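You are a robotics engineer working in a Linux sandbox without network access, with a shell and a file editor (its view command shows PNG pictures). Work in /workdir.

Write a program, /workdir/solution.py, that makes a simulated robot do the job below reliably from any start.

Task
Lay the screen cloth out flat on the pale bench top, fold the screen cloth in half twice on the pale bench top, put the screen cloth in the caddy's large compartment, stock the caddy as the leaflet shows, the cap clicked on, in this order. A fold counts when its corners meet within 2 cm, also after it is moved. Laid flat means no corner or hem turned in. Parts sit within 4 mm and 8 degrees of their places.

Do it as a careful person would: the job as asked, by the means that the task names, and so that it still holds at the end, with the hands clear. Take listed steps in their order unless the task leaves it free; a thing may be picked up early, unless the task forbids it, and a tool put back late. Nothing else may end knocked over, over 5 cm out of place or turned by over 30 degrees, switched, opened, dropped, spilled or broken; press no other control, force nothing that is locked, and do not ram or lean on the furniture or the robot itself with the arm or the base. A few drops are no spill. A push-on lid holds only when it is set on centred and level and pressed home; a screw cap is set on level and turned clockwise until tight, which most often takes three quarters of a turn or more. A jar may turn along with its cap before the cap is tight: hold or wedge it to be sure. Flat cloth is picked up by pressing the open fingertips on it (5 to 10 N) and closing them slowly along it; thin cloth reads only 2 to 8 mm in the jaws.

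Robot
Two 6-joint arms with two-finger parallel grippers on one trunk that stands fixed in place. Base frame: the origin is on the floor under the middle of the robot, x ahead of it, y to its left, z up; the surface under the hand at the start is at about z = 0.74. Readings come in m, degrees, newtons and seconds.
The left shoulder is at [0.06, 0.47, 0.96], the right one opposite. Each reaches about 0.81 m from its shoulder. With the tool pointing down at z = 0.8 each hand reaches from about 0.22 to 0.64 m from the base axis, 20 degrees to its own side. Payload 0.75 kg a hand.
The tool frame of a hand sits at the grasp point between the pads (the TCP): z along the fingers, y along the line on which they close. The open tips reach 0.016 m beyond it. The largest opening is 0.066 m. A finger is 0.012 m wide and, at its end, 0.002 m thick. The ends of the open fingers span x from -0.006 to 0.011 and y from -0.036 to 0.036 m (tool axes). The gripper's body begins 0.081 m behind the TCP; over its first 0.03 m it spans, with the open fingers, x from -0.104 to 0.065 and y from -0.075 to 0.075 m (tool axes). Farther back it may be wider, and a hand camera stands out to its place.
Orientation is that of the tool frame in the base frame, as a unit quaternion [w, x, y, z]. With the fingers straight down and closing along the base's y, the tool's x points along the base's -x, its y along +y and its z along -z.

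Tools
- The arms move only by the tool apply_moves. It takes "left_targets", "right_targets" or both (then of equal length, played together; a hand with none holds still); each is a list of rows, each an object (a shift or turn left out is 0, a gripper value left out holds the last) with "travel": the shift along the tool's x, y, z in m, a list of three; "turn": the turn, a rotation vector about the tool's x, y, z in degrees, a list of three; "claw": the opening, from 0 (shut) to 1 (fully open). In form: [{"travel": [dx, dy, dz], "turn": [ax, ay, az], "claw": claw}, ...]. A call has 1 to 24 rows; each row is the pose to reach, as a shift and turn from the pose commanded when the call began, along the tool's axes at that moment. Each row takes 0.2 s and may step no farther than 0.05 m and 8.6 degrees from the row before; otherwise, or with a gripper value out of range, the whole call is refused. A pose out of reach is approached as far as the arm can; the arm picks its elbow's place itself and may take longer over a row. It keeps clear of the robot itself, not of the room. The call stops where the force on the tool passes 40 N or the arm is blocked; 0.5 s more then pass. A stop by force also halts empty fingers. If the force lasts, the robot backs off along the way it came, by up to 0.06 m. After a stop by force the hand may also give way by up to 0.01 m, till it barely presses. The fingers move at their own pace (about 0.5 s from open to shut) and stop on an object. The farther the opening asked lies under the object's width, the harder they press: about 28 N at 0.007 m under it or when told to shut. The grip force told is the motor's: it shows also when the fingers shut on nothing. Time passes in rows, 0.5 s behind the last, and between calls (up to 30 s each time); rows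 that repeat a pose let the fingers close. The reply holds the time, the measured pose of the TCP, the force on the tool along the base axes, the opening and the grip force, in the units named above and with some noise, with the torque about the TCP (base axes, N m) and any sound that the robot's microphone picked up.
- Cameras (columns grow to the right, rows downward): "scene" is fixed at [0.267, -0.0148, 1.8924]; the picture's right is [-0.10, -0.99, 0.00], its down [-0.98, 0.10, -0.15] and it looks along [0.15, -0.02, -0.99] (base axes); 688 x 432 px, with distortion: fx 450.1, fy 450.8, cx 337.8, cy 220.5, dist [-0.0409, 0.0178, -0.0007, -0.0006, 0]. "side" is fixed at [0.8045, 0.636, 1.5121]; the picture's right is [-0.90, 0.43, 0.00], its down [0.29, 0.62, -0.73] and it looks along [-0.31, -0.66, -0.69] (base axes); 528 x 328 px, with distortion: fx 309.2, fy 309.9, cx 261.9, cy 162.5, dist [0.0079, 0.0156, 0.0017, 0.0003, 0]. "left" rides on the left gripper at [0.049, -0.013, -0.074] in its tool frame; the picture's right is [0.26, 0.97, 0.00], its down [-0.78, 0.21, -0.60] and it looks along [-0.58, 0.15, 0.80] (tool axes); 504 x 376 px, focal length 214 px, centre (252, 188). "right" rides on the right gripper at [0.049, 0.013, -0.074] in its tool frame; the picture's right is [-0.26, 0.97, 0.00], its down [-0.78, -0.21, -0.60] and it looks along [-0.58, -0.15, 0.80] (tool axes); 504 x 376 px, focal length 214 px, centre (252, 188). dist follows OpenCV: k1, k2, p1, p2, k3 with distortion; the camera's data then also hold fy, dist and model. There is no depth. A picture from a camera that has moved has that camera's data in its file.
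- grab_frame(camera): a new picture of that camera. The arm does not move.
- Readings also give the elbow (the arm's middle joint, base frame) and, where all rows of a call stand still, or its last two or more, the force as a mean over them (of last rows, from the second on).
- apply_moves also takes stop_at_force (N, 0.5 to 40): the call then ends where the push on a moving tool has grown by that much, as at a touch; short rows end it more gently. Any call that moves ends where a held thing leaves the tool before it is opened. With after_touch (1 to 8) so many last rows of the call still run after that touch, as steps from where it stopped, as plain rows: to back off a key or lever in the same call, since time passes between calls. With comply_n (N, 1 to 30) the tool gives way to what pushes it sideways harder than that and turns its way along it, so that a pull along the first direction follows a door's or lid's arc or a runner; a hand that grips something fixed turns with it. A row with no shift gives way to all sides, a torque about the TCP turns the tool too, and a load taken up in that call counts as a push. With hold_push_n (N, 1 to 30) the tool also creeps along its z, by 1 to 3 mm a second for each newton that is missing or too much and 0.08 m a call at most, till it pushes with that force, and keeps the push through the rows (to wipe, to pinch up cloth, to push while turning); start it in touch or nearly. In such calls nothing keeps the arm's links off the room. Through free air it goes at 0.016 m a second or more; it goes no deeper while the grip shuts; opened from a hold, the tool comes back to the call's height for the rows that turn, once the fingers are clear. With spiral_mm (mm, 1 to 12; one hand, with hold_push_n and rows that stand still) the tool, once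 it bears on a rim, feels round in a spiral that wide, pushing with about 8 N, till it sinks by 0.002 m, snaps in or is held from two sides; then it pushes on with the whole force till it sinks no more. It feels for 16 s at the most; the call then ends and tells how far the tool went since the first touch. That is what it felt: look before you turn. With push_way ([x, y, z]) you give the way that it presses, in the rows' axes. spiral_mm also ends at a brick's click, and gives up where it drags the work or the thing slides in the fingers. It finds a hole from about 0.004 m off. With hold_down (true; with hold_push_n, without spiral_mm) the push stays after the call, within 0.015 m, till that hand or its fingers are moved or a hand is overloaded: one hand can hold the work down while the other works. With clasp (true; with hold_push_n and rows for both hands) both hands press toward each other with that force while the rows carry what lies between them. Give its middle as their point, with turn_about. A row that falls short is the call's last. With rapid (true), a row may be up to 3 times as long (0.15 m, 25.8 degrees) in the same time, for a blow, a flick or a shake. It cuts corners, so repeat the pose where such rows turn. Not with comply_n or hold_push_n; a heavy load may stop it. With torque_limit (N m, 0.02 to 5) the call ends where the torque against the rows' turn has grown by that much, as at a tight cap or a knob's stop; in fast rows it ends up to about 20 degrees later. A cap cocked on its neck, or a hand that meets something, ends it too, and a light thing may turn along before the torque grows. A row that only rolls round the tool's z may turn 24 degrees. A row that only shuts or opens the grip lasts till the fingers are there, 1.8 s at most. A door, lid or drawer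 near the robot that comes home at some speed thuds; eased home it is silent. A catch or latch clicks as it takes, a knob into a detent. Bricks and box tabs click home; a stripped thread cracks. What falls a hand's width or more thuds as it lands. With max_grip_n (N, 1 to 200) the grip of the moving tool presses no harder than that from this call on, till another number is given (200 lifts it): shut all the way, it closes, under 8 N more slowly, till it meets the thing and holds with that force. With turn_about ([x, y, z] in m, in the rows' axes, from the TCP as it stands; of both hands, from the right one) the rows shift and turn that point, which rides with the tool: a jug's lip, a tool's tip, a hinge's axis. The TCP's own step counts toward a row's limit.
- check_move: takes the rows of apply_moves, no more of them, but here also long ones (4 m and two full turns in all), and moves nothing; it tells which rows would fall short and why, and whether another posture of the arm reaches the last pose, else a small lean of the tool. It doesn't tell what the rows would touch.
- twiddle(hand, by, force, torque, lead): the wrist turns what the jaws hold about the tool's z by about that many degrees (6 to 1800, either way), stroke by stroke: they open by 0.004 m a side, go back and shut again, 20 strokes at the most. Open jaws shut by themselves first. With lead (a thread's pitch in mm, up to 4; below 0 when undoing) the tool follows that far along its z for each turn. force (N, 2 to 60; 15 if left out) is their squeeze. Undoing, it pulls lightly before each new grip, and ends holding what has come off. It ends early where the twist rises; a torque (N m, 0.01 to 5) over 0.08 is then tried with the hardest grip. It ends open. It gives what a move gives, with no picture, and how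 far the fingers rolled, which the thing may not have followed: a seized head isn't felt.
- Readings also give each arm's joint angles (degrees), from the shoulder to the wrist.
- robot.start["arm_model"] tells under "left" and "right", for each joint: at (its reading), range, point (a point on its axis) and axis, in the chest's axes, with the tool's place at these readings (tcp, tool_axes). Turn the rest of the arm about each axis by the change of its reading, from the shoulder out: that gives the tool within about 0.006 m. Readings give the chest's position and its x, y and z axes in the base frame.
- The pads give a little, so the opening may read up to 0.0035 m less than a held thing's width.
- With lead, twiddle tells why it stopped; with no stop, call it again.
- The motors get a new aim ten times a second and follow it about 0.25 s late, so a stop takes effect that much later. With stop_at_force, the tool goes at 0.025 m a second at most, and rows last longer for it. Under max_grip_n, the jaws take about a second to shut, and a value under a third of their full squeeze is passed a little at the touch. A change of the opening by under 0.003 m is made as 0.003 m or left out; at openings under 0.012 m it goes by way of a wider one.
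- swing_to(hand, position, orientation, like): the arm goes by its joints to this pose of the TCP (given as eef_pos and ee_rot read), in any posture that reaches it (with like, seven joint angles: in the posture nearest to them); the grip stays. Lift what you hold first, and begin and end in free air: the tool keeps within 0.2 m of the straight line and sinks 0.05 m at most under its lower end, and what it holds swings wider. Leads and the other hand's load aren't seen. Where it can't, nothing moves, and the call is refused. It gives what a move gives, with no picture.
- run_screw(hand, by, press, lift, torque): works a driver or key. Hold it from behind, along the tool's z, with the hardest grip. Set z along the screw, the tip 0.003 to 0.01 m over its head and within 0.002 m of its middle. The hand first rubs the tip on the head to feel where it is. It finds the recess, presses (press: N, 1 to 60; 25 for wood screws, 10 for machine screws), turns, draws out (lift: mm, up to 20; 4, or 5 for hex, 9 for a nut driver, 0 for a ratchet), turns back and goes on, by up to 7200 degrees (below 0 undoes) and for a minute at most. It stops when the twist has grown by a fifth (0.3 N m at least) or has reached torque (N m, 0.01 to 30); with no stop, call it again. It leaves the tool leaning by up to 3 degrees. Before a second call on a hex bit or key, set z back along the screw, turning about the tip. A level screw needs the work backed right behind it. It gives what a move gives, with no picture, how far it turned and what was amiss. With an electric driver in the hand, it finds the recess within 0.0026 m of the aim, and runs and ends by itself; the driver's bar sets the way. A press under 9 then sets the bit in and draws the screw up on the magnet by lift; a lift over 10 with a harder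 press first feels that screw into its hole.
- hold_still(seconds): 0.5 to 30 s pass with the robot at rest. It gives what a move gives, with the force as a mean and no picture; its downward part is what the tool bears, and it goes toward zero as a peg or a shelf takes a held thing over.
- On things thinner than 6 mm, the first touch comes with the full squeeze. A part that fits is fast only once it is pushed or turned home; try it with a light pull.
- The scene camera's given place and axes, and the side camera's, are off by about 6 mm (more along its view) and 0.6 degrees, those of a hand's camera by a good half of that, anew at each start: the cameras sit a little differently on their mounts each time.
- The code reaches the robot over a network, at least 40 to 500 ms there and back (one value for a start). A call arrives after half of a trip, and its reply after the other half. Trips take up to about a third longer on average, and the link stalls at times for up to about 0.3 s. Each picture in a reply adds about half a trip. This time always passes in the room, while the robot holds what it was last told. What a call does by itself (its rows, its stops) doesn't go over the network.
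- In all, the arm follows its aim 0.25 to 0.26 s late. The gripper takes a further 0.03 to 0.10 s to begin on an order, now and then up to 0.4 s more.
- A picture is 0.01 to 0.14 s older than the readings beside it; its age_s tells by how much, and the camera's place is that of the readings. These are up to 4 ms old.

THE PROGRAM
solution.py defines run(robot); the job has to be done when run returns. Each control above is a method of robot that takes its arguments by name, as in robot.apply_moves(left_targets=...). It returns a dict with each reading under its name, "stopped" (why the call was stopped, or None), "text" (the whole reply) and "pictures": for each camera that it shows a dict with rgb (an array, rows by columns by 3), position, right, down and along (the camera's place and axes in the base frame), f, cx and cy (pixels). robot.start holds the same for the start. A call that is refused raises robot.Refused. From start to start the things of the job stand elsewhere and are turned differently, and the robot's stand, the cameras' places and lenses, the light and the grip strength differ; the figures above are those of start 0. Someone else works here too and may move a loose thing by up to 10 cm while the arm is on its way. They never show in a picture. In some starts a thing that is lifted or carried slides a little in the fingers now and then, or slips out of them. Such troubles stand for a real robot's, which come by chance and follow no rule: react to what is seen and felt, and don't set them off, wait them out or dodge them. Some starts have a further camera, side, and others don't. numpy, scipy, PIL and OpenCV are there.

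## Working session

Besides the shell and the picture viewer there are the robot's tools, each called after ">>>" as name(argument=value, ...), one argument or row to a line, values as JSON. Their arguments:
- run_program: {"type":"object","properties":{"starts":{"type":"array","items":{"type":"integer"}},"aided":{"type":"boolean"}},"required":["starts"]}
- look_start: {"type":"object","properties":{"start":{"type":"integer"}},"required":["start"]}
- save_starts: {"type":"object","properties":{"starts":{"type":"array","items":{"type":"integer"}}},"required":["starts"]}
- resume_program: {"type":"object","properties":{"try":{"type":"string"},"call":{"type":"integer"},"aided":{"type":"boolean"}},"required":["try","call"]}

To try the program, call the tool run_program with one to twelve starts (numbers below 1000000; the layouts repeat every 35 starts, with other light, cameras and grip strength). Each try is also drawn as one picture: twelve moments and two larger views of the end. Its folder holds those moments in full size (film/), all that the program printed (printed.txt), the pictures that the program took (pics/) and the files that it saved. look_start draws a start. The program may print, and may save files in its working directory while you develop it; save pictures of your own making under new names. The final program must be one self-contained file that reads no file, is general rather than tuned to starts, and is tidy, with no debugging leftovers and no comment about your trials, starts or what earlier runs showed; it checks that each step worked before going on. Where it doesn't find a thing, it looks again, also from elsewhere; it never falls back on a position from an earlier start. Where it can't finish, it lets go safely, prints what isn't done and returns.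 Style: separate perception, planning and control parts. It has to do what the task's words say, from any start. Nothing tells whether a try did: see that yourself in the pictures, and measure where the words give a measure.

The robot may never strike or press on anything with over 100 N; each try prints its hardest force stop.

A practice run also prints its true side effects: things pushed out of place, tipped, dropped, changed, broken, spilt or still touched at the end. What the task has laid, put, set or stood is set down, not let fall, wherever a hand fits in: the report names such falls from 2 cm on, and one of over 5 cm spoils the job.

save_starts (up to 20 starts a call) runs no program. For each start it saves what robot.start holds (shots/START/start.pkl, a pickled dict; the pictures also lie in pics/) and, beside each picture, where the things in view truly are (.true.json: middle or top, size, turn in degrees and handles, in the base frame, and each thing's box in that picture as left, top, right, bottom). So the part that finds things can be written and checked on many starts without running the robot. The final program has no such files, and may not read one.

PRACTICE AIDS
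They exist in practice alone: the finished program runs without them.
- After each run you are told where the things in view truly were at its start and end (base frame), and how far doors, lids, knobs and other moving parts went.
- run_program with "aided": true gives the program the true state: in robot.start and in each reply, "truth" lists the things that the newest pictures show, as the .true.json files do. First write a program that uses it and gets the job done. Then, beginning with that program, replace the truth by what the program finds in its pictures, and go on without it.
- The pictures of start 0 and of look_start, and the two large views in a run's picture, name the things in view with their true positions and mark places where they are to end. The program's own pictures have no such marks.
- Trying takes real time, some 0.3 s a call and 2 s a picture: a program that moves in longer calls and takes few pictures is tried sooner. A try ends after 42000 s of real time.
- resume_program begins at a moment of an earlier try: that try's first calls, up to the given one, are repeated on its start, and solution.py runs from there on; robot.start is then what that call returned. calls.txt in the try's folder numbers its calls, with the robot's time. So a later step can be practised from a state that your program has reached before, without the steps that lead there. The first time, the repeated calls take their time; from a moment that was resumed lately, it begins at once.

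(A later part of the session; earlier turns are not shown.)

```bash
cd /workdir/dev; cat a42.py; python3 a42.py 084 | head -120
```

```text
from a23 import *
for run in sys.argv[1:]:
  for d in sorted(glob.glob('/workdir/runs/%s_start*'%run)):
    L=open(d+'/log.txt').read().split('\n'); last=None
    for i,l in enumerate(L):
        if m:=re.search(r'\] f(\d+) area',l): last=int(m[1])
        if m:=re.search(r'DID k \[(.*)\]',l):
            p=np.array(eval(m[1]))/1000; out=''
            for f in (last,last+1):
                g=glob.glob(d+'/c*_f%d.pkl'%f)
                if not g: continue
                D=pickle.load(open(g[0],'rb')); o=Outline(D['outline']); C=np.array(D['truth']['screen cloth']['own_corners'])
                F=o.full_corners(); c=F[length(F-p).argmin()]; k=length(C[:,:2]-c).argmin(); u=unit(c-o.middle)
                out+=' | c%d miss %4.1f in %3.0f side %3.0f z %2.0f'%(k,-1000*o.depth(c)[0],1000*(c-C[k,:2])@u,1000*(c-C[k,:2])@[-u[1],u[0]],1000*C[k,2]-740)
            print(d.split('/')[-1],'f%-3d'%last,out)
084_start41 f11   | c3 miss 10.5 in  15 side   6 z 16 | c3 miss  5.3 in   3 side  -2 z  5
084_start41 f12   | c0 miss  7.6 in   8 side  -6 z 14 | c0 miss  2.0 in   3 side  -2 z 10
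084_start41 f14   | c3 miss  5.2 in   3 side  -2 z  5 | c3 miss 11.6 in   9 side  -2 z  3
084_start41 f15   | c0 miss  3.7 in   5 side  -3 z 12 | c0 miss  1.6 in   2 side  -1 z 10
084_start41 f31   | c3 miss 12.9 in   9 side  -1 z  8 | c3 miss 14.6 in  11 side   2 z  1
084_start41 f38   | c3 miss 11.0 in   9 side   2 z  1 | c3 miss 15.4 in  13 side   2 z  1
084_start41 f45   | c1 miss 16.8 in  24 side  -0 z  1 | c1 miss 17.8 in  28 side   3 z  1
084_start41 f46   | c3 miss  7.8 in  11 side  -2 z 13 | c3 miss 18.0 in  17 side  -4 z  1
084_start41 f55   | c1 miss 14.3 in  23 side  -6 z 17 | c1 miss  1.8 in  -2 side   0 z  4
084_start41 f56   | c3 miss 10.3 in   7 side   0 z  5 | c3 miss  5.8 in   2 side   3 z  1
084_start41 f58   | c1 miss  2.0 in  -2 side   0 z  4 | c1 miss  2.8 in   0 side  -3 z  3
084_start41 f59   | c0 miss  4.4 in   2 side   2 z  1 | c0 miss  2.3 in  -1 side   4 z  2
084_start43 f7    | c3 miss -0.1 in  -3 side  -3 z  4 | c3 miss  3.8 in   0 side  -7 z  1
084_start43 f8    | c0 miss  4.0 in   3 side   0 z  1 | c0 miss  3.5 in   3 side   0 z  1
084_start43 f38   | c3 miss  5.3 in   6 side  -4 z  4 | c3 miss  6.3 in   6 side  -4 z  1
084_start43 f40   | c0 miss  3.2 in  -0 side  -4 z  3 | c0 miss  3.1 in  -2 side  -8 z  2
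084_start43 f41   | c3 miss  6.2 in   6 side  -4 z  1 | c3 miss  7.3 in   7 side  -3 z  1
084_start43 f53   | c3 miss  2.6 in   1 side  -3 z  7 | c3 miss  6.4 in   3 side  -2 z  1
084_start43 f54   | c2 miss  6.3 in   6 side   0 z  1 | c2 miss  6.1 in   6 side   4 z  1
084_start44 f7    | c0 miss  9.3 in   4 side   8 z 15 | c0 miss -1.6 in  -7 side  -3 z 10
084_start44 f15   | c3 miss  4.8 in   0 side   2 z  3 | c3 miss 15.7 in   9 side   7 z  1
084_start44 f16   | c2 miss  1.4 in  -4 side  -6 z  8 | c2 miss -3.5 in -10 side  -8 z  4
084_start44 f33   | c3 miss 23.9 in  20 side   8 z  1 | c3 miss  7.8 in   4 side  10 z  2
084_start44 f34   | c3 miss  7.8 in   4 side  10 z  2 | c3 miss  2.9 in  -2 side  -0 z  4
084_start44 f36   | c0 miss  5.6 in   3 side   4 z 12 | c0 miss  7.7 in   4 side  -2 z  1
084_start44 f37   | c3 miss  4.4 in  -0 side  -1 z  4 | c3 miss  4.8 in   1 side   1 z  5
084_start44 f52   | c2 miss  6.9 in   0 side  -3 z  1 | c2 miss  7.6 in   1 side  -1 z  1
084_start46 f10   | c1 miss  9.5 in  11 side  -5 z 14 | c1 miss  6.1 in   6 side  -0 z  5
084_start46 f12   | c3 miss  4.0 in  -4 side -12 z 18 | c3 miss -1.6 in -11 side  -7 z  6
084_start46 f13   | c2 miss  3.1 in   0 side  -3 z  1 | c2 miss  5.0 in   2 side  -4 z  2
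084_start46 f30   | c0 miss  5.4 in  -1 side   1 z  1 | c0 miss  8.9 in   3 side  -3 z  1
084_start46 f31   | c3 miss  0.6 in   0 side  -4 z  9 | c3 miss  0.8 in  -4 side  -7 z  2
084_start47 f13   | c2 miss -0.8 in  -7 side  -2 z  7 | c2 miss  1.4 in  -4 side  -3 z  8
084_start47 f14   | c3 miss  3.0 in   1 side   0 z  1 | c3 miss -1.5 in  -4 side  -0 z  1
084_start47 f28   | c3 miss 15.7 in  42 side  -1 z  3 | c3 miss 18.0 in  46 side   3 z  4
084_start47 f41   | c3 miss 17.7 in  38 side  -2 z  1 | c3 miss 21.8 in  39 side   6 z  1
084_start47 f48   | c3 miss 20.3 in  35 side  -2 z 14 | c3 miss  7.8 in   8 side   1 z 14
084_start47 f49   | c3 miss  7.8 in   8 side   1 z 14 | c3 miss  4.6 in   5 side  -1 z 10
084_start47 f51   | c0 miss  2.3 in  -3 side  -0 z  5 | c0 miss  1.7 in  -4 side  -1 z  3
084_start47 f52   | c3 miss  5.9 in   5 side   0 z 11 | c3 miss  6.7 in   6 side   1 z  8
084_start48 f13   | c3 miss  5.7 in  13 side   7 z 11 | c3 miss  8.1 in  13 side   3 z  7
084_start48 f14   | c2 miss  2.1 in  -5 side   9 z  1 | c2 miss  4.3 in  -6 side  14 z  1
084_start48 f38   | c0 miss  6.7 in   7 side   7 z  1 | c0 miss  5.4 in   7 side   6 z  1
084_start48 f39   | c3 miss  1.0 in  -7 side   6 z  3 | c3 miss  1.8 in  -7 side   8 z  3
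084_start50 f14   | c1 miss  6.2 in  -0 side   0 z  6 | c1 miss  7.0 in   2 side  -1 z  1
084_start50 f16   | c3 miss  4.1 in   1 side   5 z  1 | c3 miss  5.8 in   3 side   5 z  3
084_start50 f17   | c2 miss  5.3 in  -3 side   4 z  1 | c2 miss  6.0 in  -1 side   4 z  1
084_start50 f32   | c1 miss 13.5 in  25 side  -2 z  1 | c1 miss 22.1 in  31 side  -4 z  1
084_start50 f39   | c1 miss 13.9 in  22 side   4 z 12 | c1 miss 17.3 in  26 side   8 z 12
084_start50 f44   | c1 miss 16.0 in  26 side  -2 z  1 | c1 miss 20.0 in  33 side  -2 z  1
084_start50 f51   | c1 miss 17.6 in  29 side  -6 z  1 | c1 miss 21.4 in  36 side   1 z  3
084_start50 f57   | c1 miss 12.7 in  24 side   6 z 12 | c1 miss  6.9 in  10 side   2 z 13
084_start50 f58   | c1 miss  6.9 in  10 side   2 z 13 | c1 miss  5.4 in   8 side   4 z 13
084_start50 f60   | c1 miss  5.5 in   8 side   5 z 13 | c1 miss  5.9 in   9 side   2 z 13
084_start50 f61   | c2 miss  1.9 in  -4 side   1 z  6 | c2 miss  2.1 in  -6 side   4 z  3
084_start51 f13   | c3 miss  8.7 in   8 side  -1 z  9 | c3 miss 12.5 in  12 side  -3 z 10
084_start51 f19   | c3 miss  7.0 in   2 side  -4 z  1 | c3 miss 16.9 in  13 side  -3 z  1
084_start51 f20   | c1 miss  7.2 in   5 side  -3 z  1 | c1 miss  8.6 in   5 side  -1 z  1
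084_start51 f25   | c2 miss  7.9 in   1 side  -2 z  1 | c2 miss  5.9 in  -2 side  -4 z  1
084_start51 f33   | c1 miss  7.2 in   0 side  -0 z 10 | c1 miss 10.1 in   3 side  -2 z  9
084_start51 f34   | c3 miss 10.3 in  16 side   0 z 14 | c3 miss  6.4 in   7 side   2 z 11
084_start51 f36   | c2 miss  5.5 in   0 side  -2 z  2 | c2 miss  6.6 in   1 side  -4 z  1
084_start51 f37   | c3 miss  5.5 in   6 side   3 z 11 | c3 miss  7.6 in   8 side   1 z 10
084_start51 f54   | c1 miss 13.7 in  16 side  -2 z 17 | c1 miss  6.7 in   2 side  -7 z  9
084_start51 f55   | c1 miss  6.7 in   2 side  -7 z  9 | c1 miss  8.0 in   2 side  -7 z  9
084_start51 f57   | c3 miss  5.4 in   5 side  -2 z 10 | c3 miss  6.3 in   3 side  -5 z  5
084_start56 f18   | c1 miss 20.3 in  21 side   5 z 23 | c1 miss 18.7 in  18 side   0 z 24
084_start56 f19   | c3 miss  6.0 in   4 side  -1 z  1 | c3 miss  6.0 in   4 side  -2 z  1
084_start56 f35   | c0 miss  6.1 in   1 side   1 z  1 | c0 miss 11.1 in   8 side  -0 z  1
084_start56 f36   | c3 miss  3.0 in  -1 side  -5 z  6 | c3 miss  6.8 in   2 side  -3 z  1
084_start56 f52   | c1 miss 13.7 in  13 side  -3 z 18 | c1 miss  8.9 in   7 side  -0 z  4
084_start56 f53   | c1 miss  8.9 in   7 side  -0 z  4 | c1 miss  8.4 in   7 side   1 z  4
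084_start59 f12   | c0 miss  7.3 in  10 side   3 z  1 | c0 miss  3.5 in   6 side   3 z  1
084_start59 f13   | c2 miss  9.1 in  -1 side  -5 z  1 | c2 miss  9.1 in   0 side  -3 z  1
084_start59 f18   | c2 miss  8.8 in  -1 side  -5 z  1 | c2 miss  6.3 in  -3 side  -4 z  1
084_start59 f20   | c3 miss  3.8 in  -2 side   7 z  1 | c3 miss 14.7 in   8 side  13 z  1
084_start59 f21   | c2 miss  6.4 in  -3 side  -4 z  1 | c2 miss  3.1 in  -7 side  -3 z  1
084_start59 f52   | c0 miss  2.9 in  -2 side   6 z  1 | c0 miss  6.6 in   0 side   3 z  1
084_start59 f53   | c3 miss  5.3 in  -5 side  -6 z  1 | c3 miss  5.4 in  -5 side  -7 z  1
084_start64 f10   | c1 miss 13.9 in  23 side   3 z  1 | c1 miss 21.7 in  31 side   1 z  2
084_start64 f11   | c3 miss 21.2 in  19 side   5 z  1 | c3 miss 17.1 in  15 side   3 z  1
084_start64 f12   | c3 miss 17.1 in  15 side   3 z  1 | c3 miss 26.1 in  34 side  -0 z  1
084_start64 f17   | c1 miss 13.0 in  18 side  -2 z 13 | c1 miss  4.6 in  -1 side   4 z  6
084_start64 f18   | c3 miss 18.1 in  23 side  -0 z 20 | c3 miss  5.6 in   7 side  -3 z  8
084_start64 f20   | c1 miss  4.7 in  -0 side   4 z  6 | c1 miss  5.9 in   0 side   3 z  5
084_start64 f21   | c2 miss  2.9 in  -3 side  -1 z  1 | c2 miss  3.6 in  -3 side   0 z  1
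084_start67 f17   | c3 miss  9.0 in   4 side   5 z 10 | c3 miss  6.9 in   3 side   4 z  9
084_start67 f18   | c3 miss  6.9 in   3 side   4 z  9 | c3 miss  5.6 in   3 side   3 z  4
084_start67 f20   | c2 miss  3.3 in  -3 side   0 z  2 | c2 miss  5.1 in  -2 side  -2 z  3
084_start67 f21   | c1 miss  0.7 in  -3 side  -4 z  1 | c1 miss -0.6 in  -3 side  -4 z  2
```

```bash
cd /workdir/dev; python3 - <<'E'
from ed import *
cut('src/22_cloth_view.py',"    most = (0.009, 0.0105)","\n\ndef see_cloth",'''    most = (0.009, 0.013)[folds - 1] + leeway
    return (-0.014 - leeway < sides.min() and sides.max() < most and -0.004 - leeway < diagonal < most - 0.0005
            and cloth.depth(corners).min() > -most - 0.0025 and abs(cloth.share * 2 ** folds - 1) < 0.075 + 8 * leeway)
''')
rep('64_fold_jobs.py',"leeway=0.01)","leeway=0.008)")
rep('64_fold_jobs.py',"FOLDED_RISE, strokes=1","FOLDED_RISE, strokes=2")
rep('63_cloth_jobs.py',"FLAT_RISE, FOLDED_RISE = 0.006, 0.016 ","FLAT_RISE, FOLDED_RISE = 0.0065, 0.0155 ")
sub('dev/t12.py',("    grips=needed(plan_first_fold","    measure_rise(rig,bench,direction(-45)); rig.stow(*SIDES)\n    grips=needed(plan_first_fold"),("for k in (1,2,3):","for k in (1,2,3,4):"))
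sub('dev/sum6.py',("'MISHAP (fold it in half again|fold it in half|put it in the caddy) (.*)'","'MISHAP (fold it in half again|fold it in half|put it in the caddy|make its corners) (.*)'"),("19:'C'}","19:'C',16:'E'}"),("{'lay':'FLAT','put':'C'}","{'lay':'FLAT','put':'C','mak':'E'}"),
("        elif r.startswith('LAYERS')","        elif k:=re.match(r'RISE (\\S+) true (\\[.*\\]|None)',r): out.append('%sr%s(%s)'%(act,k[1].split('.')[0],'%.0f'%max(eval(k[2])) if eval(k[2]) else ''))\n        elif r.startswith('LAYERS')"))
E
sed -n '/^def ready_to_fold/,$p' ../src/63_cloth_jobs.py; grep -n "def hovering" -A3 ../src/31_plan_hands.py
```

```text
def ready_to_fold(rig, bench, progress):
    """Whether the cloth lies flat where the hands can fold it. The far left corner will end on top, so it must not curl up."""
    lies_well = lambda: lies_flat(bench.cloth, progress.leeway) and lies_clear(bench)
    if not lies_well() or not plan_first_fold(rig.errors, bench):
        return False
    if lay_corner(rig, bench, direction(45), FLAT_RISE + progress.leeway, strokes=2) and lies_well():
        return True
    rig.stow(*SIDES)
    progress.note_curl()
    return False


def lay_flat(rig, bench, attempts=45):
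    """Work on the cloth till it lies flat where the hands can fold it."""
    progress = Progress(closed_corners(bench))
    if bench.cloth.share > 0.8:
        smooth(rig, bench)
    for _ in range(attempts):
        try:
            if ready_to_fold(rig, bench, progress):
                return
            progress.note_lay(spread_once(rig, bench, progress), bench.cloth)
        except Mishap as mishap:
            log('MISHAP', mishap)  #D
            progress.mishaps += 1
            if progress.mishaps > 2:
                progress.last_held = np.array([arm.pose.tip[:2] for arm in rig.arms.values()])
            put_down_anyhow(rig, bench)
            look_at_cloth(rig, bench)
    if not lies_flat(bench.cloth, CURL):
        raise Trouble("the cloth could not be laid out flat")
119:    def hovering(self, errors):
120-        return reaching(errors, at_height(self.place, SAFE_Z), self.yaw, self.tilt)
121-
122-    def possible(self, errors, solids):
```

```bash
cd /workdir/dev; python3 - <<'E'
from ed import *
sub('src/63_cloth_jobs.py',("        rig.stow(*SIDES)\n        stroke(rig, *plan)","        stroke(rig, *plan)"),("    rig.stow(*SIDES)\n    progress.note_curl()","    progress.note_curl()"),
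("outward, rise)  #D\n","outward, rise)  #D\n        rig.stow(side)\n"))
sub('dev/t12.py',("; rig.stow(*SIDES)\n","\n"))
E
python3 build.py dbg.py t12.py; python3 -m pyflakes ../solution.py 2>/dev/null | head; rm -rf ../src_ctx20; cp -r ../src ../src_ctx20; df -h /workdir | tail -1
```

```text
/dev/vda        252G   12G   70G  14% /
```

>>> run_program(
  starts=[70,71,72,75,80,84,88,93,98,100,101,104],
  aided=true,
)

```text
start 70: the program ran to its end; ended at 2475 s after 1103 calls; force stops 0; side effects: none; picture: runs/103_start70/film.png
truly, at the start (base frame, m): screen cloth middle [0.488, 0.124, 0.759], its own corners [[0.597, 0.109, 0.745], [0.553, 0.144, 0.741], [0.482, 0.215, 0.745], [0.432, -0.009, 0.767]], 31% lying open; pale bench top top [0.645, -0.14, 0.74], turned 90.0 degrees; caddy's large compartment top [0.464, -0.435, 0.744], turned -90.0 degrees; screen cleaner middle [0.41, 0.305, 0.799], turned 159.0 degrees; dusting brush middle [0.33, 0.185, 0.8], turned -90.0 degrees; swab tube middle [0.348, 0.106, 0.789], turned -46.0 degrees; air bulb middle [0.304, -0.095, 0.801], turned -39.0 degrees; pump cap middle [0.425, 0.205, 0.755], turned 130.0 degrees; supplies tray middle [0.33, 0.18, 0.749], turned -90.0 degrees
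truly, at the end (base frame, m): screen cloth middle [0.414, -0.045, 0.746], its own corners [[0.535, 0.012, 0.746], [0.412, -0.186, 0.745], [0.414, -0.185, 0.746], [0.535, 0.01, 0.748]], 43% lying open; pale bench top top [0.645, -0.14, 0.74], turned 90.0 degrees; caddy's large compartment top [0.464, -0.435, 0.744], turned -90.0 degrees; screen cleaner middle [0.41, 0.305, 0.799], turned 159.0 degrees; dusting brush middle [0.33, 0.184, 0.8], turned -90.0 degrees; swab tube middle [0.347, 0.415, 0.785], turned -15.0 degrees; air bulb middle [0.52, 0.376, 0.801], turned 6.0 degrees; pump cap middle [0.444, 0.414, 0.755], turned 146.0 degrees; supplies tray middle [0.331, 0.179, 0.749], turned -91.0 degrees

start 71: the program ran to its end; ended at 2712 s after 1163 calls; force stops 0; side effects: none; picture: runs/103_start71/film.png
truly, at the start (base frame, m): screen cloth middle [0.544, 0.172, 0.762], its own corners [[0.637, 0.151, 0.763], [0.614, 0.193, 0.741], [0.478, 0.247, 0.741], [0.562, 0.098, 0.741]], 24% lying open; pale bench top top [0.695, -0.09, 0.74], turned 90.0 degrees; caddy's large compartment top [0.514, -0.385, 0.744], turned -90.0 degrees; screen cleaner middle [0.485, 0.303, 0.799], turned 158.0 degrees; dusting brush middle [0.38, 0.235, 0.8], turned -90.0 degrees; swab tube middle [0.535, -0.054, 0.785], turned -95.0 degrees; air bulb middle [0.323, 0.094, 0.801], turned -55.0 degrees; pump cap middle [0.321, 0.168, 0.755], turned -66.0 degrees; supplies tray middle [0.38, 0.23, 0.749], turned -90.0 degrees
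truly, at the end (base frame, m): screen cloth middle [0.523, -0.376, 0.748], its own corners [[0.588, -0.307, 0.758], [0.594, -0.313, 0.753], [0.6, -0.312, 0.745], [0.591, -0.309, 0.758]], 27% lying open; pale bench top top [0.695, -0.09, 0.74], turned 90.0 degrees; caddy's large compartment top [0.514, -0.385, 0.744], turned -90.0 degrees; screen cleaner middle [0.654, -0.309, 0.803], turned 93.0 degrees; dusting brush middle [0.396, -0.035, 0.796], turned -104.0 degrees; swab tube middle [0.555, 0.464, 0.785], turned -94.0 degrees; air bulb middle [0.438, 0.427, 0.801], turned -10.0 degrees; pump cap middle [0.654, -0.309, 0.852], turned -62.0 degrees; supplies tray middle [0.38, 0.23, 0.749], turned -90.0 degrees

start 72: the program ran to its end; ended at 2314 s after 945 calls; force stops 0; side effects: none; picture: runs/103_start72/film.png
truly, at the start (base frame, m): screen cloth middle [0.485, 0.108, 0.76], its own corners [[0.601, 0.103, 0.746], [0.547, 0.123, 0.741], [0.451, 0.196, 0.741], [0.451, 0.051, 0.777]], 27% lying open; pale bench top top [0.645, -0.14, 0.74], turned 90.0 degrees; caddy's large compartment top [0.464, -0.435, 0.744], turned -90.0 degrees; screen cleaner middle [0.498, 0.252, 0.799], turned -54.0 degrees; dusting brush middle [0.326, 0.201, 0.8], turned -95.0 degrees; swab tube middle [0.336, 0.294, 0.789], turned -49.0 degrees; air bulb middle [0.331, 0.047, 0.801], turned -26.0 degrees; pump cap middle [0.311, 0.137, 0.759], turned -80.0 degrees; supplies tray middle [0.325, 0.196, 0.749], turned -95.0 degrees
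truly, at the end (base frame, m): screen cloth middle [0.437, -0.092, 0.742], its own corners [[0.3, -0.246, 0.743], [0.593, -0.23, 0.741], [0.574, 0.062, 0.745], [0.304, 0.024, 0.741]], 98% lying open; pale bench top top [0.645, -0.14, 0.74], turned 90.0 degrees; caddy's large compartment top [0.464, -0.435, 0.744], turned -90.0 degrees; screen cleaner middle [0.507, 0.315, 0.799], turned -39.0 degrees; dusting brush middle [0.326, 0.201, 0.8], turned -95.0 degrees; swab tube middle [0.336, 0.294, 0.789], turned -49.0 degrees; air bulb middle [0.424, 0.416, 0.801], turned 33.0 degrees; pump cap middle [0.325, 0.418, 0.755], turned -48.0 degrees; supplies tray middle [0.325, 0.196, 0.749], turned -95.0 degrees

start 75: the program ran to its end; ended at 2551 s after 1136 calls; force stops 0; side effects: none; picture: runs/103_start75/film.png
truly, at the start (base frame, m): screen cloth middle [0.548, 0.201, 0.765], its own corners [[0.627, 0.236, 0.766], [0.569, 0.25, 0.741], [0.439, 0.206, 0.77], [0.61, 0.148, 0.741]], 19% lying open; pale bench top top [0.645, -0.09, 0.74], turned 90.0 degrees; caddy's large compartment top [0.464, -0.385, 0.744], turned -90.0 degrees; screen cleaner middle [0.428, 0.349, 0.799], turned -130.0 degrees; dusting brush middle [0.33, 0.235, 0.8], turned -90.0 degrees; swab tube middle [0.339, 0.404, 0.785], turned 146.0 degrees; air bulb middle [0.422, 0.092, 0.801], turned -162.0 degrees; pump cap middle [0.442, 0.227, 0.755], turned 68.0 degrees; supplies tray middle [0.33, 0.23, 0.749], turned -90.0 degrees
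truly, at the end (base frame, m): screen cloth middle [0.376, -0.006, 0.751], its own corners [[0.482, 0.031, 0.741], [0.361, 0.037, 0.742], [0.333, 0.104, 0.741], [0.494, 0.008, 0.741]], 33% lying open; pale bench top top [0.645, -0.09, 0.74], turned 90.0 degrees; caddy's large compartment top [0.464, -0.385, 0.744], turned -90.0 degrees; screen cleaner middle [0.428, 0.349, 0.799], turned -130.0 degrees; dusting brush middle [0.33, 0.235, 0.8], turned -90.0 degrees; swab tube middle [0.339, 0.404, 0.785], turned 146.0 degrees; air bulb middle [0.527, 0.428, 0.801], turned -117.0 degrees; pump cap middle [0.447, 0.468, 0.755], turned 99.0 degrees; supplies tray middle [0.33, 0.23, 0.749], turned -90.0 degrees

start 80: the program ran to its end; ended at 2414 s after 1068 calls; force stops 0; side effects: none; picture: runs/103_start80/film.png
truly, at the start (base frame, m): screen cloth middle [0.474, 0.214, 0.756], its own corners [[0.576, 0.226, 0.75], [0.52, 0.238, 0.741], [0.42, 0.309, 0.741], [0.487, 0.138, 0.745]], 24% lying open; pale bench top top [0.645, -0.14, 0.74], turned 90.0 degrees; caddy's large compartment top [0.464, -0.435, 0.744], turned -90.0 degrees; screen cleaner middle [0.282, 0.184, 0.799], turned -47.0 degrees; dusting brush middle [0.343, 0.186, 0.8], turned -90.0 degrees; swab tube middle [0.377, 0.003, 0.785], turned 53.0 degrees; air bulb middle [0.323, 0.283, 0.805], turned 165.0 degrees; pump cap middle [0.426, 0.105, 0.755], turned -147.0 degrees; supplies tray middle [0.343, 0.181, 0.749], turned -90.0 degrees
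truly, at the end (base frame, m): screen cloth middle [0.433, -0.102, 0.742], its own corners [[0.552, 0.066, 0.741], [0.584, -0.213, 0.746], [0.312, -0.272, 0.744], [0.282, 0.006, 0.751]], 97% lying open; pale bench top top [0.645, -0.14, 0.74], turned 90.0 degrees; caddy's large compartment top [0.464, -0.435, 0.744], turned -90.0 degrees; screen cleaner middle [0.282, 0.184, 0.799], turned -47.0 degrees; dusting brush middle [0.343, 0.186, 0.8], turned -90.0 degrees; swab tube middle [0.348, 0.414, 0.785], turned 102.0 degrees; air bulb middle [0.323, 0.283, 0.805], turned 165.0 degrees; pump cap middle [0.428, 0.414, 0.755], turned -28.0 degrees; supplies tray middle [0.343, 0.181, 0.749], turned -90.0 degrees

start 84: the program ran to its end; ended at 2442 s after 986 calls; force stops 0; side effects: none; picture: runs/103_start84/film.png
truly, at the start (base frame, m): screen cloth middle [0.519, 0.09, 0.757], its own corners [[0.632, 0.109, 0.747], [0.574, 0.131, 0.741], [0.459, 0.155, 0.741], [0.518, -0.058, 0.755]], 33% lying open; pale bench top top [0.645, -0.14, 0.74], turned 90.0 degrees; caddy's large compartment top [0.464, -0.435, 0.744], turned -90.0 degrees; screen cleaner middle [0.312, 0.353, 0.799], turned -164.0 degrees; dusting brush middle [0.318, 0.165, 0.8], turned -92.0 degrees; swab tube middle [0.295, 0.08, 0.789], turned -117.0 degrees; air bulb middle [0.409, 0.056, 0.801], turned 52.0 degrees; pump cap middle [0.501, 0.192, 0.755], turned 163.0 degrees; supplies tray middle [0.317, 0.16, 0.749], turned -92.0 degrees
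truly, at the end (base frame, m): screen cloth middle [0.426, -0.124, 0.743], its own corners [[0.301, -0.282, 0.75], [0.576, -0.253, 0.752], [0.552, 0.034, 0.751], [0.271, -0.001, 0.744]], 96% lying open; pale bench top top [0.645, -0.14, 0.74], turned 90.0 degrees; caddy's large compartment top [0.464, -0.435, 0.744], turned -90.0 degrees; screen cleaner middle [0.312, 0.353, 0.799], turned -164.0 degrees; dusting brush middle [0.318, 0.165, 0.8], turned -92.0 degrees; swab tube middle [0.403, 0.416, 0.785], turned -72.0 degrees; air bulb middle [0.44, 0.298, 0.801], turned 67.0 degrees; pump cap middle [0.503, 0.417, 0.755], turned -167.0 degrees; supplies tray middle [0.317, 0.16, 0.749], turned -92.0 degrees

start 88: the program ran to its end; ended at 2517 s after 1035 calls; force stops 0; side effects: none; picture: runs/103_start88/film.png
truly, at the start (base frame, m): screen cloth middle [0.55, 0.182, 0.757], its own corners [[0.665, 0.164, 0.752], [0.611, 0.192, 0.741], [0.502, 0.275, 0.741], [0.504, 0.053, 0.742]], 30% lying open; pale bench top top [0.695, -0.09, 0.74], turned 90.0 degrees; caddy's large compartment top [0.514, -0.385, 0.744], turned -90.0 degrees; screen cleaner middle [0.561, 0.044, 0.799], turned -12.0 degrees; dusting brush middle [0.368, 0.259, 0.8], turned -90.0 degrees; swab tube middle [0.471, 0.228, 0.785], turned 160.0 degrees; air bulb middle [0.368, 0.158, 0.805], turned -90.0 degrees; pump cap middle [0.473, -0.035, 0.755], turned 38.0 degrees; supplies tray middle [0.368, 0.254, 0.749], turned -90.0 degrees
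truly, at the end (base frame, m): screen cloth middle [0.461, -0.025, 0.743], its own corners [[0.331, 0.126, 0.741], [0.61, 0.094, 0.753], [0.59, -0.187, 0.743], [0.308, -0.151, 0.748]], 95% lying open; pale bench top top [0.695, -0.09, 0.74], turned 90.0 degrees; caddy's large compartment top [0.514, -0.385, 0.744], turned -90.0 degrees; screen cleaner middle [0.555, 0.385, 0.799], turned 18.0 degrees; dusting brush middle [0.368, 0.259, 0.8], turned -90.0 degrees; swab tube middle [0.475, 0.468, 0.785], turned -170.0 degrees; air bulb middle [0.356, 0.47, 0.801], turned -45.0 degrees; pump cap middle [0.639, 0.465, 0.755], turned 53.0 degrees; supplies tray middle [0.368, 0.254, 0.749], turned -90.0 degrees

start 93: the program ran to its end; ended at 1618 s after 804 calls; force stops 0; side effects: none; picture: runs/103_start93/film.png
truly, at the start (base frame, m): screen cloth middle [0.434, 0.211, 0.759], its own corners [[0.535, 0.227, 0.753], [0.468, 0.253, 0.741], [0.368, 0.291, 0.743], [0.44, 0.08, 0.742]], 26% lying open; pale bench top top [0.595, -0.09, 0.74], turned 90.0 degrees; caddy's large compartment top [0.414, -0.385, 0.744], turned -90.0 degrees; screen cleaner middle [0.37, 0.041, 0.799], turned 70.0 degrees; dusting brush middle [0.265, 0.25, 0.8], turned -88.0 degrees; swab tube middle [0.369, 0.384, 0.785], turned 10.0 degrees; air bulb middle [0.421, 0.297, 0.801], turned -167.0 degrees; pump cap middle [0.316, 0.369, 0.755], turned 144.0 degrees; supplies tray middle [0.266, 0.245, 0.749], turned -88.0 degrees
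truly, at the end (base frame, m): screen cloth middle [0.419, -0.379, 0.748], its own corners [[0.488, -0.306, 0.75], [0.487, -0.305, 0.754], [0.491, -0.317, 0.752], [0.489, -0.311, 0.745]], 26% lying open; pale bench top top [0.595, -0.09, 0.74], turned 90.0 degrees; caddy's large compartment top [0.414, -0.385, 0.744], turned -90.0 degrees; screen cleaner middle [0.553, -0.309, 0.803], turned 54.0 degrees; dusting brush middle [0.553, -0.357, 0.8], turned -114.0 degrees; swab tube middle [0.552, -0.4, 0.789], turned 16.0 degrees; air bulb middle [0.554, -0.457, 0.805], turned -120.0 degrees; pump cap middle [0.553, -0.309, 0.852], turned 5.0 degrees; supplies tray middle [0.266, 0.245, 0.749], turned -88.0 degrees

start 98: the program ran to its end; ended at 2338 s after 977 calls; force stops 0; side effects: none; picture: runs/103_start98/film.png
truly, at the start (base frame, m): screen cloth middle [0.45, 0.219, 0.759], its own corners [[0.567, 0.187, 0.748], [0.516, 0.22, 0.741], [0.453, 0.331, 0.741], [0.411, 0.175, 0.745]], 26% lying open; pale bench top top [0.645, -0.09, 0.74], turned 90.0 degrees; caddy's large compartment top [0.464, -0.385, 0.744], turned -90.0 degrees; screen cleaner middle [0.512, 0.281, 0.799], turned 106.0 degrees; dusting brush middle [0.33, 0.235, 0.8], turned -90.0 degrees; swab tube middle [0.306, 0.135, 0.789], turned 32.0 degrees; air bulb middle [0.311, 0.313, 0.805], turned 121.0 degrees; pump cap middle [0.47, 0.352, 0.755], turned -177.0 degrees; supplies tray middle [0.33, 0.23, 0.749], turned -90.0 degrees
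truly, at the end (base frame, m): screen cloth middle [0.477, 0.0, 0.747], its own corners [[0.491, 0.189, 0.741], [0.416, 0.0, 0.748], [0.514, -0.201, 0.751], [0.376, -0.019, 0.758]], 41% lying open; pale bench top top [0.645, -0.09, 0.74], turned 90.0 degrees; caddy's large compartment top [0.464, -0.385, 0.744], turned -90.0 degrees; screen cleaner middle [0.521, 0.388, 0.799], turned 46.0 degrees; dusting brush middle [0.33, 0.235, 0.8], turned -90.0 degrees; swab tube middle [0.342, 0.465, 0.785], turned 93.0 degrees; air bulb middle [0.311, 0.313, 0.805], turned 121.0 degrees; pump cap middle [0.483, 0.467, 0.755], turned -163.0 degrees; supplies tray middle [0.33, 0.23, 0.749], turned -90.0 degrees

start 100: the program ran to its end; ended at 2326 s after 988 calls; force stops 0; side effects: none; picture: runs/103_start100/film.png
truly, at the start (base frame, m): screen cloth middle [0.436, 0.107, 0.76], its own corners [[0.542, 0.073, 0.744], [0.504, 0.118, 0.741], [0.404, 0.185, 0.741], [0.376, -0.015, 0.742]], 31% lying open; pale bench top top [0.645, -0.14, 0.74], turned 90.0 degrees; caddy's large compartment top [0.464, -0.435, 0.744], turned -90.0 degrees; screen cleaner middle [0.459, 0.184, 0.799], turned -49.0 degrees; dusting brush middle [0.33, 0.185, 0.8], turned -90.0 degrees; swab tube middle [0.315, 0.36, 0.785], turned 113.0 degrees; air bulb middle [0.289, -0.012, 0.801], turned -164.0 degrees; pump cap middle [0.385, 0.195, 0.755], turned -146.0 degrees; supplies tray middle [0.33, 0.18, 0.749], turned -90.0 degrees; cleaning caddy middle [0.5, -0.435, 0.758], turned -90.0 degrees
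truly, at the end (base frame, m): screen cloth middle [0.388, -0.109, 0.742], its own corners [[0.521, -0.258, 0.744], [0.51, 0.03, 0.745], [0.339, 0.037, 0.743], [0.343, -0.248, 0.747]], 80% lying open; pale bench top top [0.645, -0.14, 0.74], turned 90.0 degrees; caddy's large compartment top [0.464, -0.435, 0.744], turned -90.0 degrees; screen cleaner middle [0.466, 0.336, 0.799], turned -4.0 degrees; dusting brush middle [0.329, 0.187, 0.8], turned -89.0 degrees; swab tube middle [0.315, 0.36, 0.785], turned 113.0 degrees; air bulb middle [0.422, 0.259, 0.801], turned -149.0 degrees; pump cap middle [0.425, 0.416, 0.755], turned -106.0 degrees; supplies tray middle [0.329, 0.182, 0.749], turned -88.0 degrees

start 101: the program ran to its end; ended at 2215 s after 1064 calls; force stops 1, the hardest at 63 N; side effects: none; picture: runs/103_start101/film.png
truly, at the start (base frame, m): screen cloth middle [0.431, 0.144, 0.76], its own corners [[0.538, 0.116, 0.754], [0.483, 0.168, 0.741], [0.39, 0.232, 0.742], [0.359, 0.028, 0.741]], 26% lying open; pale bench top top [0.645, -0.14, 0.74], turned 90.0 degrees; caddy's large compartment top [0.464, -0.435, 0.744], turned -90.0 degrees; screen cleaner middle [0.528, 0.086, 0.799], turned 174.0 degrees; dusting brush middle [0.32, 0.204, 0.8], turned -90.0 degrees; swab tube middle [0.284, 0.364, 0.785], turned 49.0 degrees; air bulb middle [0.423, -0.087, 0.801], turned 106.0 degrees; pump cap middle [0.287, 0.03, 0.755], turned 123.0 degrees; supplies tray middle [0.32, 0.199, 0.749], turned -90.0 degrees
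truly, at the end (base frame, m): screen cloth middle [0.46, -0.424, 0.748], its own corners [[0.523, -0.358, 0.756], [0.527, -0.353, 0.749], [0.525, -0.35, 0.749], [0.52, -0.349, 0.758]], 26% lying open; pale bench top top [0.645, -0.14, 0.74], turned 90.0 degrees; caddy's large compartment top [0.464, -0.435, 0.744], turned -90.0 degrees; screen cleaner middle [0.603, -0.359, 0.803], turned 112.0 degrees; dusting brush middle [0.604, -0.407, 0.8], turned -92.0 degrees; swab tube middle [0.603, -0.45, 0.789], turned 78.0 degrees; air bulb middle [0.603, -0.506, 0.805], turned 45.0 degrees; pump cap middle [0.603, -0.359, 0.852], turned 88.0 degrees; supplies tray middle [0.321, 0.202, 0.749], turned -89.0 degrees

start 104: the program ran to its end; ended at 2350 s after 981 calls; force stops 0; side effects: none; picture: runs/103_start104/film.png
truly, at the start (base frame, m): screen cloth middle [0.405, 0.182, 0.759], its own corners [[0.52, 0.176, 0.751], [0.469, 0.191, 0.741], [0.329, 0.273, 0.741], [0.393, 0.117, 0.763]], 28% lying open; pale bench top top [0.595, -0.09, 0.74], turned 90.0 degrees; caddy's large compartment top [0.414, -0.385, 0.744], turned -90.0 degrees; screen cleaner middle [0.433, 0.293, 0.799], turned 132.0 degrees; dusting brush middle [0.275, 0.239, 0.8], turned -89.0 degrees; swab tube middle [0.369, 0.324, 0.785], turned 144.0 degrees; air bulb middle [0.434, 0.118, 0.801], turned 108.0 degrees; pump cap middle [0.347, 0.09, 0.755], turned 10.0 degrees; supplies tray middle [0.275, 0.234, 0.749], turned -89.0 degrees; caddy leaflet middle [0.758, -0.06, 0.873], turned -80.0 degrees; cleaning caddy middle [0.45, -0.385, 0.758], turned -90.0 degrees
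truly, at the end (base frame, m): screen cloth middle [0.32, -0.055, 0.749], its own corners [[0.31, -0.236, 0.745], [0.413, -0.019, 0.741], [0.35, 0.079, 0.741], [0.271, -0.154, 0.749]], 34% lying open; pale bench top top [0.595, -0.09, 0.74], turned 90.0 degrees; caddy's large compartment top [0.414, -0.385, 0.744], turned -90.0 degrees; screen cleaner middle [0.425, 0.294, 0.799], turned 128.0 degrees; dusting brush middle [0.275, 0.239, 0.8], turned -89.0 degrees; swab tube middle [0.354, 0.364, 0.785], turned 175.0 degrees; air bulb middle [0.293, 0.426, 0.801], turned 66.0 degrees; pump cap middle [0.578, 0.465, 0.755], turned 47.0 degrees; supplies tray middle [0.275, 0.234, 0.749], turned -89.0 degrees
```

```bash
cd /workdir/dev; python3 sum6.py 103; grep -h "real" ../runs/103_start*/log.txt | grep -v CHECK
```

```text
70 | r-1(1) FLAT@750 r-3(2) F1+6 F2+29 E-24>24 E-24>24>24 E-24>22>22 r3(5) FLAT@1367 r-10(3) F1+10 F2+28 XE(rs have not caught the cloth) XE(rs have not caught the cloth) r0(2) FLAT@2377 r1(2) F1+3 XF2(rs have not caught the cloth)
71 | r-0(1) FLAT@776 r1(1) F1+5 F2+16 r-2(3) E+15>15 C+11 AGAIN@972 r0(3) FLAT@1298 r-2(6) F1-9 r0(2) FLAT@2259 r3(3) F1+8 F2+22 r6(12) E+23>23 C+18
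72 | r46(1) FLAT@557 r-16(2) F1+9 F2+19 r6(11) E+16>16 C+9 AGAIN@752 r240(10) r-4(1) r-2(3) FLAT@1453 r3(4) F1+9 F2-52
75 | r2(4) FLAT@499 r-2(1) F1+4 F2-35 r2(1) FLAT@1098 r5(8) F1+7 F2-95 r11(9) r10(7) r12(7) r-0(6) FLAT@1883 r3(5) F1-24 r3(7) r-0(6) FLAT@2140 r7(6) F1-35 r-1(1) FLAT@2445 r5(7) F1+6 F2-187
80 | 
84 | r0(6) FLAT@1272 r-1(12) F1+19 F2-38
88 | r3(10) r3(10) r16(10)
93 | r-12(1) FLAT@1032 r-4(11) F1+17 F2+21 r-67(8) E+18>18 C+12 ALL STOCKED@1612
98 | r4(1) FLAT@934 r-1(4) F1+8 F2+26 r0(12) E+19>19 C+12 AGAIN@1111
100 | r2(5) FLAT@626 r18(2) F1+8 F2+13 r2(11) E+14>14 C+10 AGAIN@814 r-12(1) FLAT@1912 r-6(7) F1+12 XF2(rs have not caught the cloth)
101 | r10(14) r7(7) r1(5) FLAT@633 r10(7) FLAT@1548 r1(4) F1+12 F2+21 r7(19) r5(11) E+19>17 C+12 ALL STOCKED@2209
104 | r10(8) r-2(7) r10(7) r6(1) FLAT@1045 r-34(2) F1+14 XF2(rs have not caught the cloth) r9(7) FLAT@1826 r135(1) F1+13 XF2(rs have not caught the cloth)
[988 t2325] real 2905.318254709244
[1064 t2215] real 2469.652274131775
[981 t2348] real 2879.2603986263275
[1103 t2475] real 3055.4389238357544
[1163 t2711] real 3120.731006860733
[945 t2313] real 2902.2676944732666
[1136 t2551] real 3213.575807094574
[1068 t2414] real 2904.617445230484
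[986 t2441] real 2988.499789237976
[1035 t2516] real 2873.262832403183
[804 t1617] real 1924.3918118476868
[977 t2338] real 3280.394127368927
```

```bash
cd /workdir/dev; cat f2.py; python3 f2.py 103; python3 f2.py 084; grep -h -B3 -A3 "STOPPED [^N]" ../runs/103_start101/log.txt | cut -c1-330
```

```text
import sys,glob,re
for d in sorted(glob.glob('/workdir/runs/%s_start*'%sys.argv[1]),key=lambda s:int(s.split('start')[1])):
    on=False
    for l in open(d+'/log.txt'):
        if 'F2 plan' in l: on=True; print(d.split('start')[1],l.split()[0][1:],l.split('F2 plan')[1].strip(),end=': '); n=0
        elif not on: continue
        elif 'pinched' in l: print('P%.0f'%(1e4*float(re.search(r', (0\.\d+), \[',l)[1])),end=' ')
        elif '] hold' in l and n==0: print('h'+'/'.join('%.0f'%(1e4*float(x)) for x in l.split('[')[-1][:-2].split(',')),end=' ')
        elif 'LAYERS' in l:
            s=re.sub(r'\[ ','[',re.sub(' +',' ',l.split('LAYERS')[1].strip()))
            if n==0 or s!=last: print('\n     ',s,end='')
            n+=1; last=s
        elif 'STEP' in l or 'MISHAP' in l: on=False; print(' OK' if 'True' in l else '')
70 374 [390.0, -30.0] -34 [30, -7] [[361.0, -86.2], [471.0, -119.8]] -107: P42 h29 h29/40 
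      u [132 152 157 147] v [75 64 61 62] z [1 1 2 5] max 29 top 0.761 share 1.03 [154.1, 155.1] OK
70 646 [396.4, -44.7] -26 [30, -7] [[361.0, -86.2], [471.0, -119.8]] -107: P53 h20 h20/43 
      u [146 162 167 147] v [60 50 49 67] z [1 1 2 9] max 28 top 0.768 share 1.07 [155.7, 164.7] OK
70 1081 [393.2, -36.6] -35 [30, -7] [[361.0, -86.2], [471.0, -119.8]] -107: P32 h31 h31/0 
71 364 [411.9, -52.5] -26 [30, -7] [[392.0, -69.7], [502.0, -103.3]] -107: P34 h34 h34/40 
      u [131 144 144 137] v [66 60 56 62] z [1 1 3 3] max 16 top 0.757 share 0.99 [148.3, 151.5] OK
71 955 [411.7, -53.4] -26 [30, -7] [[392.0, -69.7], [502.0, -103.3]] -107: P47 h47 h47/49 
      u [129 133 143 142] v [74 65 59 63] z [1 9 10 11] max 22 top 0.759 share 1.02 [150.7, 154.5] OK
72 267 [384.8, -6.2] -34 [30, -7] [[348.7, -79.5], [462.3, -97.5]] -99: P54 h34 h34/41 
      u [133 146 148 144] v [69 63 58 64] z [1 5 6 10] max 19 top 0.757 share 1.01 [149.3, 154.2] OK
72 625 [380.1, -1.8] -34 [30, -7] [[348.7, -79.5], [462.3, -97.5]] -99: P48 h44 h44/48 
      u [121 148 149 158] v [81 63 57 46] z [1 1 2 10] max 52 top 0.764 share 1.04 [157.9, 162.2]
75 258 [378.9, -0.6] -34 [30, -7] [[338.7, -77.5], [452.3, -95.5]] -99: P22 h22 h22/84 
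      u [149 142 171 147] v [59 61 49 74] z [1 2 4 5] max 35 top 0.761 share 1.12 [163.2, 167.7]
75 524 [373.3, -1.5] -34 [30, -7] [[338.7, -77.5], [452.3, -95.5]] -99: P53 h36 h36/43 
      u [143 151 192 150] v [67 59 -14 60] z [1 1 1 2] max 95 top 0.761 share 1.15 [169.5, 190.2]
75 1110 [374.6, -4.8] -35 [30, -7] [[338.7, -77.5], [452.3, -95.5]] -99: P77 h22 h22/31 
      u [150 130 189 131] v [75 -45 -86 92] z [1 2 1 1] max 187 top 0.792 share 1.28 [165.6, 231.7]
84 551 [394.0, -19.8] -34 [30, -7] [[371.7, -81.5], [485.3, -99.5]] -99: P45 h42 h42/38 
      u [134 137 161 142] v [76 71 49 56] z [1 8 1 8] max 38 top 0.759 share 1.06 [155.6, 159.4]
93 488 [377.6, 1.7] -34 [30, -7] [[305.2, -75.5], [418.8, -93.5]] -99: P67 h32 h32/58 
      u [137 153 155 146] v [79 74 71 75] z [1 3 7 7] max 21 top 0.756 share 1.02 [150.8, 155.4] OK
98 437 [382.7, -7.6] -34 [30, -7] [[346.7, -81.5], [460.3, -99.5]] -99: P33 h33 h33/48 
      u [132 156 153 148] v [72 62 61 71] z [1 2 6 11] max 26 top 0.769 share 1.01 [149.9, 153.6] OK
100 308 [386.2, -25.3] -35 [30, -7] [[363.7, -90.0], [477.3, -108.0]] -99: P37 h31 h31/41 
      u [138 145 147 147] v [79 76 71 73] z [2 7 7 9] max 13 top 0.754 share 1.02 [150.6, 152.9] OK
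100 838 [384.0, -24.9] -35 [30, -7] [[363.7, -90.0], [477.3, -108.0]] -99: P34 h32 h32/0 
101 720 [377.0, -6.0] -35 [30, -7] [[344.7, -79.5], [458.3, -97.5]] -99: P46 h46 h46/41 
      u [136 152 152 148] v [71 66 61 65] z [8 3 10 23] max 21 top 0.763 share 1.01 [148.6, 152.8] OK
104 480 [383.1, -2.1] -36 [30, -7] [[311.2, -79.5], [424.8, -97.5]] -99: P19 h19 h19/0 
104 788 [381.7, -4.9] -33 [30, -7] [[311.2, -79.5], [424.8, -97.5]] -99: P65 h32 h32/0 
41 356 [383.8, -30.6] -17 [35, -2] [[346.7, -56.5], [460.3, -74.5]] -99: P40 h36 h36/40 
      u [142 149 149 145] v [67 55 63 61] z [1 1 8 13] max 14 top 0.759 share 1.01 [150.4, 151.4]
      u [145 153 151 148] v [68 56 63 61] z [1 1 8 13] max 14 top 0.76 share 1.02 [150.4, 152.1] OK
43 255 [384.4, -45.6] -27 [30, -7] [[338.0, -73.7], [448.0, -107.3]] -107: P30 h27 h27/42 
      u [147 153 154 149] v [54 47 57 60] z [1 1 7 7] max 15 top 0.764 share 1.04 [155.0, 156.0]
      u [148 154 153 149] v [63 56 65 68] z [1 1 8 8] max 14 top 0.763 share 1.06 [155.6, 156.3]
43 683 [387.7, -46.1] -26 [30, -7] [[338.0, -73.7], [448.0, -107.3]] -107: P23 h23 h23/30 
      u [159 89 110 164] v [66 -78 -64 71] z [2 6 1 9] max 167 top 0.784 share 1.45 [175.2, 253.4]
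      u [144 113 130 148] v [45 -112 -93 51] z [2 6 1 9] max 167 top 0.784 share 1.45 [175.2, 253.4]
43 857 [382.0, -45.8] -26 [30, -7] [[338.0, -73.7], [448.0, -107.3]] -107: P80 h27 h27/27 
      u [135 140 167 142] v [63 -177 -10 57] z [1 5 1 4] max 240 top 0.778 share 1.34 [165.5, 242.0]
      u [135 140 167 142] v [64 -177 -9 57] z [1 5 1 4] max 240 top 0.778 share 1.34 [166.1, 241.7]
44 343 [405.0, -42.1] -25 [30, -7] [[371.5, -71.7], [481.5, -105.3]] -107: P47 h47 h47/47 
      u [142 149 152 145] v [70 62 66 64] z [1 1 2 5] max 10 top 0.754 share 1.01 [149.4, 151.9]
      u [144 150 153 145] v [72 65 69 66] z [1 1 2 5] max 10 top 0.754 share 1.02 [149.5, 154.1] OK
46 306 [379.8, -1.1] -34 [30, -7] [[344.7, -79.5], [458.3, -97.5]] -99: P52 h52 h49/47 
      u [141 149 152 147] v [76 69 70 65] z [1 6 8 18] max 21 top 0.761 share 1.03 [151.3, 152.9]
      u [143 151 155 148] v [75 69 70 66] z [1 6 8 18] max 20 top 0.761 share 1.04 [153.1, 154.2] OK
46 560 [380.8, -1.9] -35 [30, -7] [[344.7, -79.5], [458.3, -97.5]] -99: P44 h42 h42/44 
      u [144 149 152 148] v [73 70 67 68] z [1 5 11 12] max 14 top 0.754 share 1.03 [150.5, 153.4]
      u [148 152 154 148] v [73 69 67 68] z [1 5 11 12] max 13 top 0.755 share 1.03 [150.3, 154.0] OK
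47 331 [399.5, -43.0] -25 [30, -7] [[344.5, -96.7], [454.5, -130.3]] -107: P34 h31 h31/43 
      u [143 156 155 148] v [67 60 62 70] z [4 3 6 17] max 19 top 0.759 share 1.02 [149.4, 153.2]
      u [147 159 158 150] v [67 59 62 70] z [4 3 6 16] max 19 top 0.758 share 1.03 [150.4, 154.3] OK
47 806 [402.7, -44.0] -25 [30, -7] [[344.5, -96.7], [454.5, -130.3]] -107: P34 h34 h34/43 
      u [142 151 151 149] v [64 64 64 66] z [1 1 7 12] max 13 top 0.755 share 1.00 [148.1, 151.2]
      u [146 154 154 150] v [64 65 65 68] z [1 1 8 12] max 12 top 0.754 share 1.01 [148.4, 152.5] OK
48 341 [386.1, -56.6] -26 [30, -7] [[365.7, -84.0], [479.3, -102.0]] -99: P50 h47 h47/53 
      u [135 144 145 132] v [74 65 71 66] z [2 4 6 14] max 16 top 0.761 share 1.01 [149.3, 151.2]
      u [136 144 146 133] v [73 64 69 63] z [2 4 6 14] max 17 top 0.758 share 1.03 [149.8, 153.2] OK
48 657 [385.0, -60.0] -27 [30, -7] [[365.7, -84.0], [479.3, -102.0]] -99: P31 h31 h31/90 
      u [124 180 182 147] v [69 -33 -55 54] z [4 1 1 1] max 138 top 0.776 share 1.23 [185.6, 189.7]
      u [124 180 182 147] v [70 -33 -55 54] z [4 1 1 1] max 138 top 0.776 share 1.23 [185.6, 189.7]
50 937 [392.0, -20.9] -34 [30, -7] [[357.2, -94.5], [470.8, -112.5]] -99: P32 h32 h32/42 
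      u [132 135 149 138] v [75 49 67 57] z [1 1 2 19] max 26 top 0.759 share 1.03 [153.0, 153.2]
      u [136 139 151 138] v [76 50 67 58] z [1 1 4 20] max 26 top 0.76 share 1.04 [152.5, 155.1] OK
51 677 [395.4, -55.6] -26 [30, -7] [[373.7, -81.5], [487.3, -99.5]] -99: P48 h44 h44/115 
      u [125 143 168 156] v [70 63 27 47] z [1 1 1 10] max 61 top 0.757 share 1.11 [166.5, 167.3]
      u [125 143 168 156] v [70 63 27 47] z [1 1 1 10] max 61 top 0.757 share 1.11 [166.0, 168.3]
51 930 [396.2, -54.6] -27 [30, -7] [[373.7, -81.5], [487.3, -99.5]] -99: P44 h44 h44/67 
      u [132 143 144 144] v [66 65 62 62] z [5 3 4 11] max 14 top 0.758 share 1.01 [149.1, 151.7]
      u [144 153 150 144] v [64 62 60 61] z [1 1 4 12] max 14 top 0.759 share 1.00 [148.5, 152.5] OK
56 706 [405.0, -48.3] -27 [30, -7] [[382.0, -71.7], [492.0, -105.3]] -107: P32 h28 h28/42 
      u [130 151 147 142] v [66 55 59 50] z [1 3 18 8] max 25 top 0.764 share 0.98 [147.8, 153.9]
      u [138 154 150 144] v [63 53 59 51] z [1 4 18 8] max 22 top 0.761 share 1.01 [149.9, 157.1]
64 528 [430.2, -66.2] -18 [35, -2] [[407.0, -84.2], [517.0, -117.8]] -107: P47 h47 h47/44 
      u [145 147 152 148] v [70 63 66 64] z [1 6 9 16] max 16 top 0.757 share 1.03 [152.3, 152.5]
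      u [147 149 153 147] v [74 67 70 67] z [1 7 10 17] max 17 top 0.757 share 1.03 [151.0, 153.5] OK
67 415 [395.7, -29.5] -18 [40, 3] [[380.2, -56.5], [493.8, -74.5]] -99: P21 h21 h21/60 
      u [150 167 141 142] v [49 37 75 77] z [1 1 1 9] max 48 top 0.767 share 1.07 [162.0, 172.6]
      u [150 167 141 142] v [49 37 75 77] z [1 1 1 9] max 48 top 0.767 share 1.07 [161.7, 172.5]
[68 t133] set [524.0, 414.0, 740.0] TRUE([527.0, 418.0] foot 740.0 tilt 0)
[73 t144] hand sees pump cap [285.5, 27.3, 740.0] tilt 0 col 0.75 crisp 0.80 TRUE([287.0, 30.0] foot 740.0 tilt 0)
[73 t144] take pump cap left 0 300 345 seen ([285.5, 27.3, 740.0], 0, 0.75) TRUE([287.0, 30.0] foot 740.0 tilt 0)
[75 t148] NOTE apply_moves stopped in row 2 (left hand): the force on the tool passed its limit at 63 N (the readings are from after the stop); the commanded pose is now the measured one STOPPED stopped in row 2 (left hand): the force on the tool passed its limit at 63 N (the readings are from after the stop); the commanded pose
[75 t149] MISHAP the hand does not get to the pump cap
[84 t163] hand sees pump cap [274.4, -7.3, 740.0] tilt 0 col 0.76 crisp 0.80 TRUE([276.0, -4.0] foot 740.0 tilt 0)
[84 t163] take pump cap left 12 300 300 seen ([274.4, -7.3, 740.0], 0, 0.76) TRUE([276.0, -4.0] foot 740.0 tilt 0)
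```

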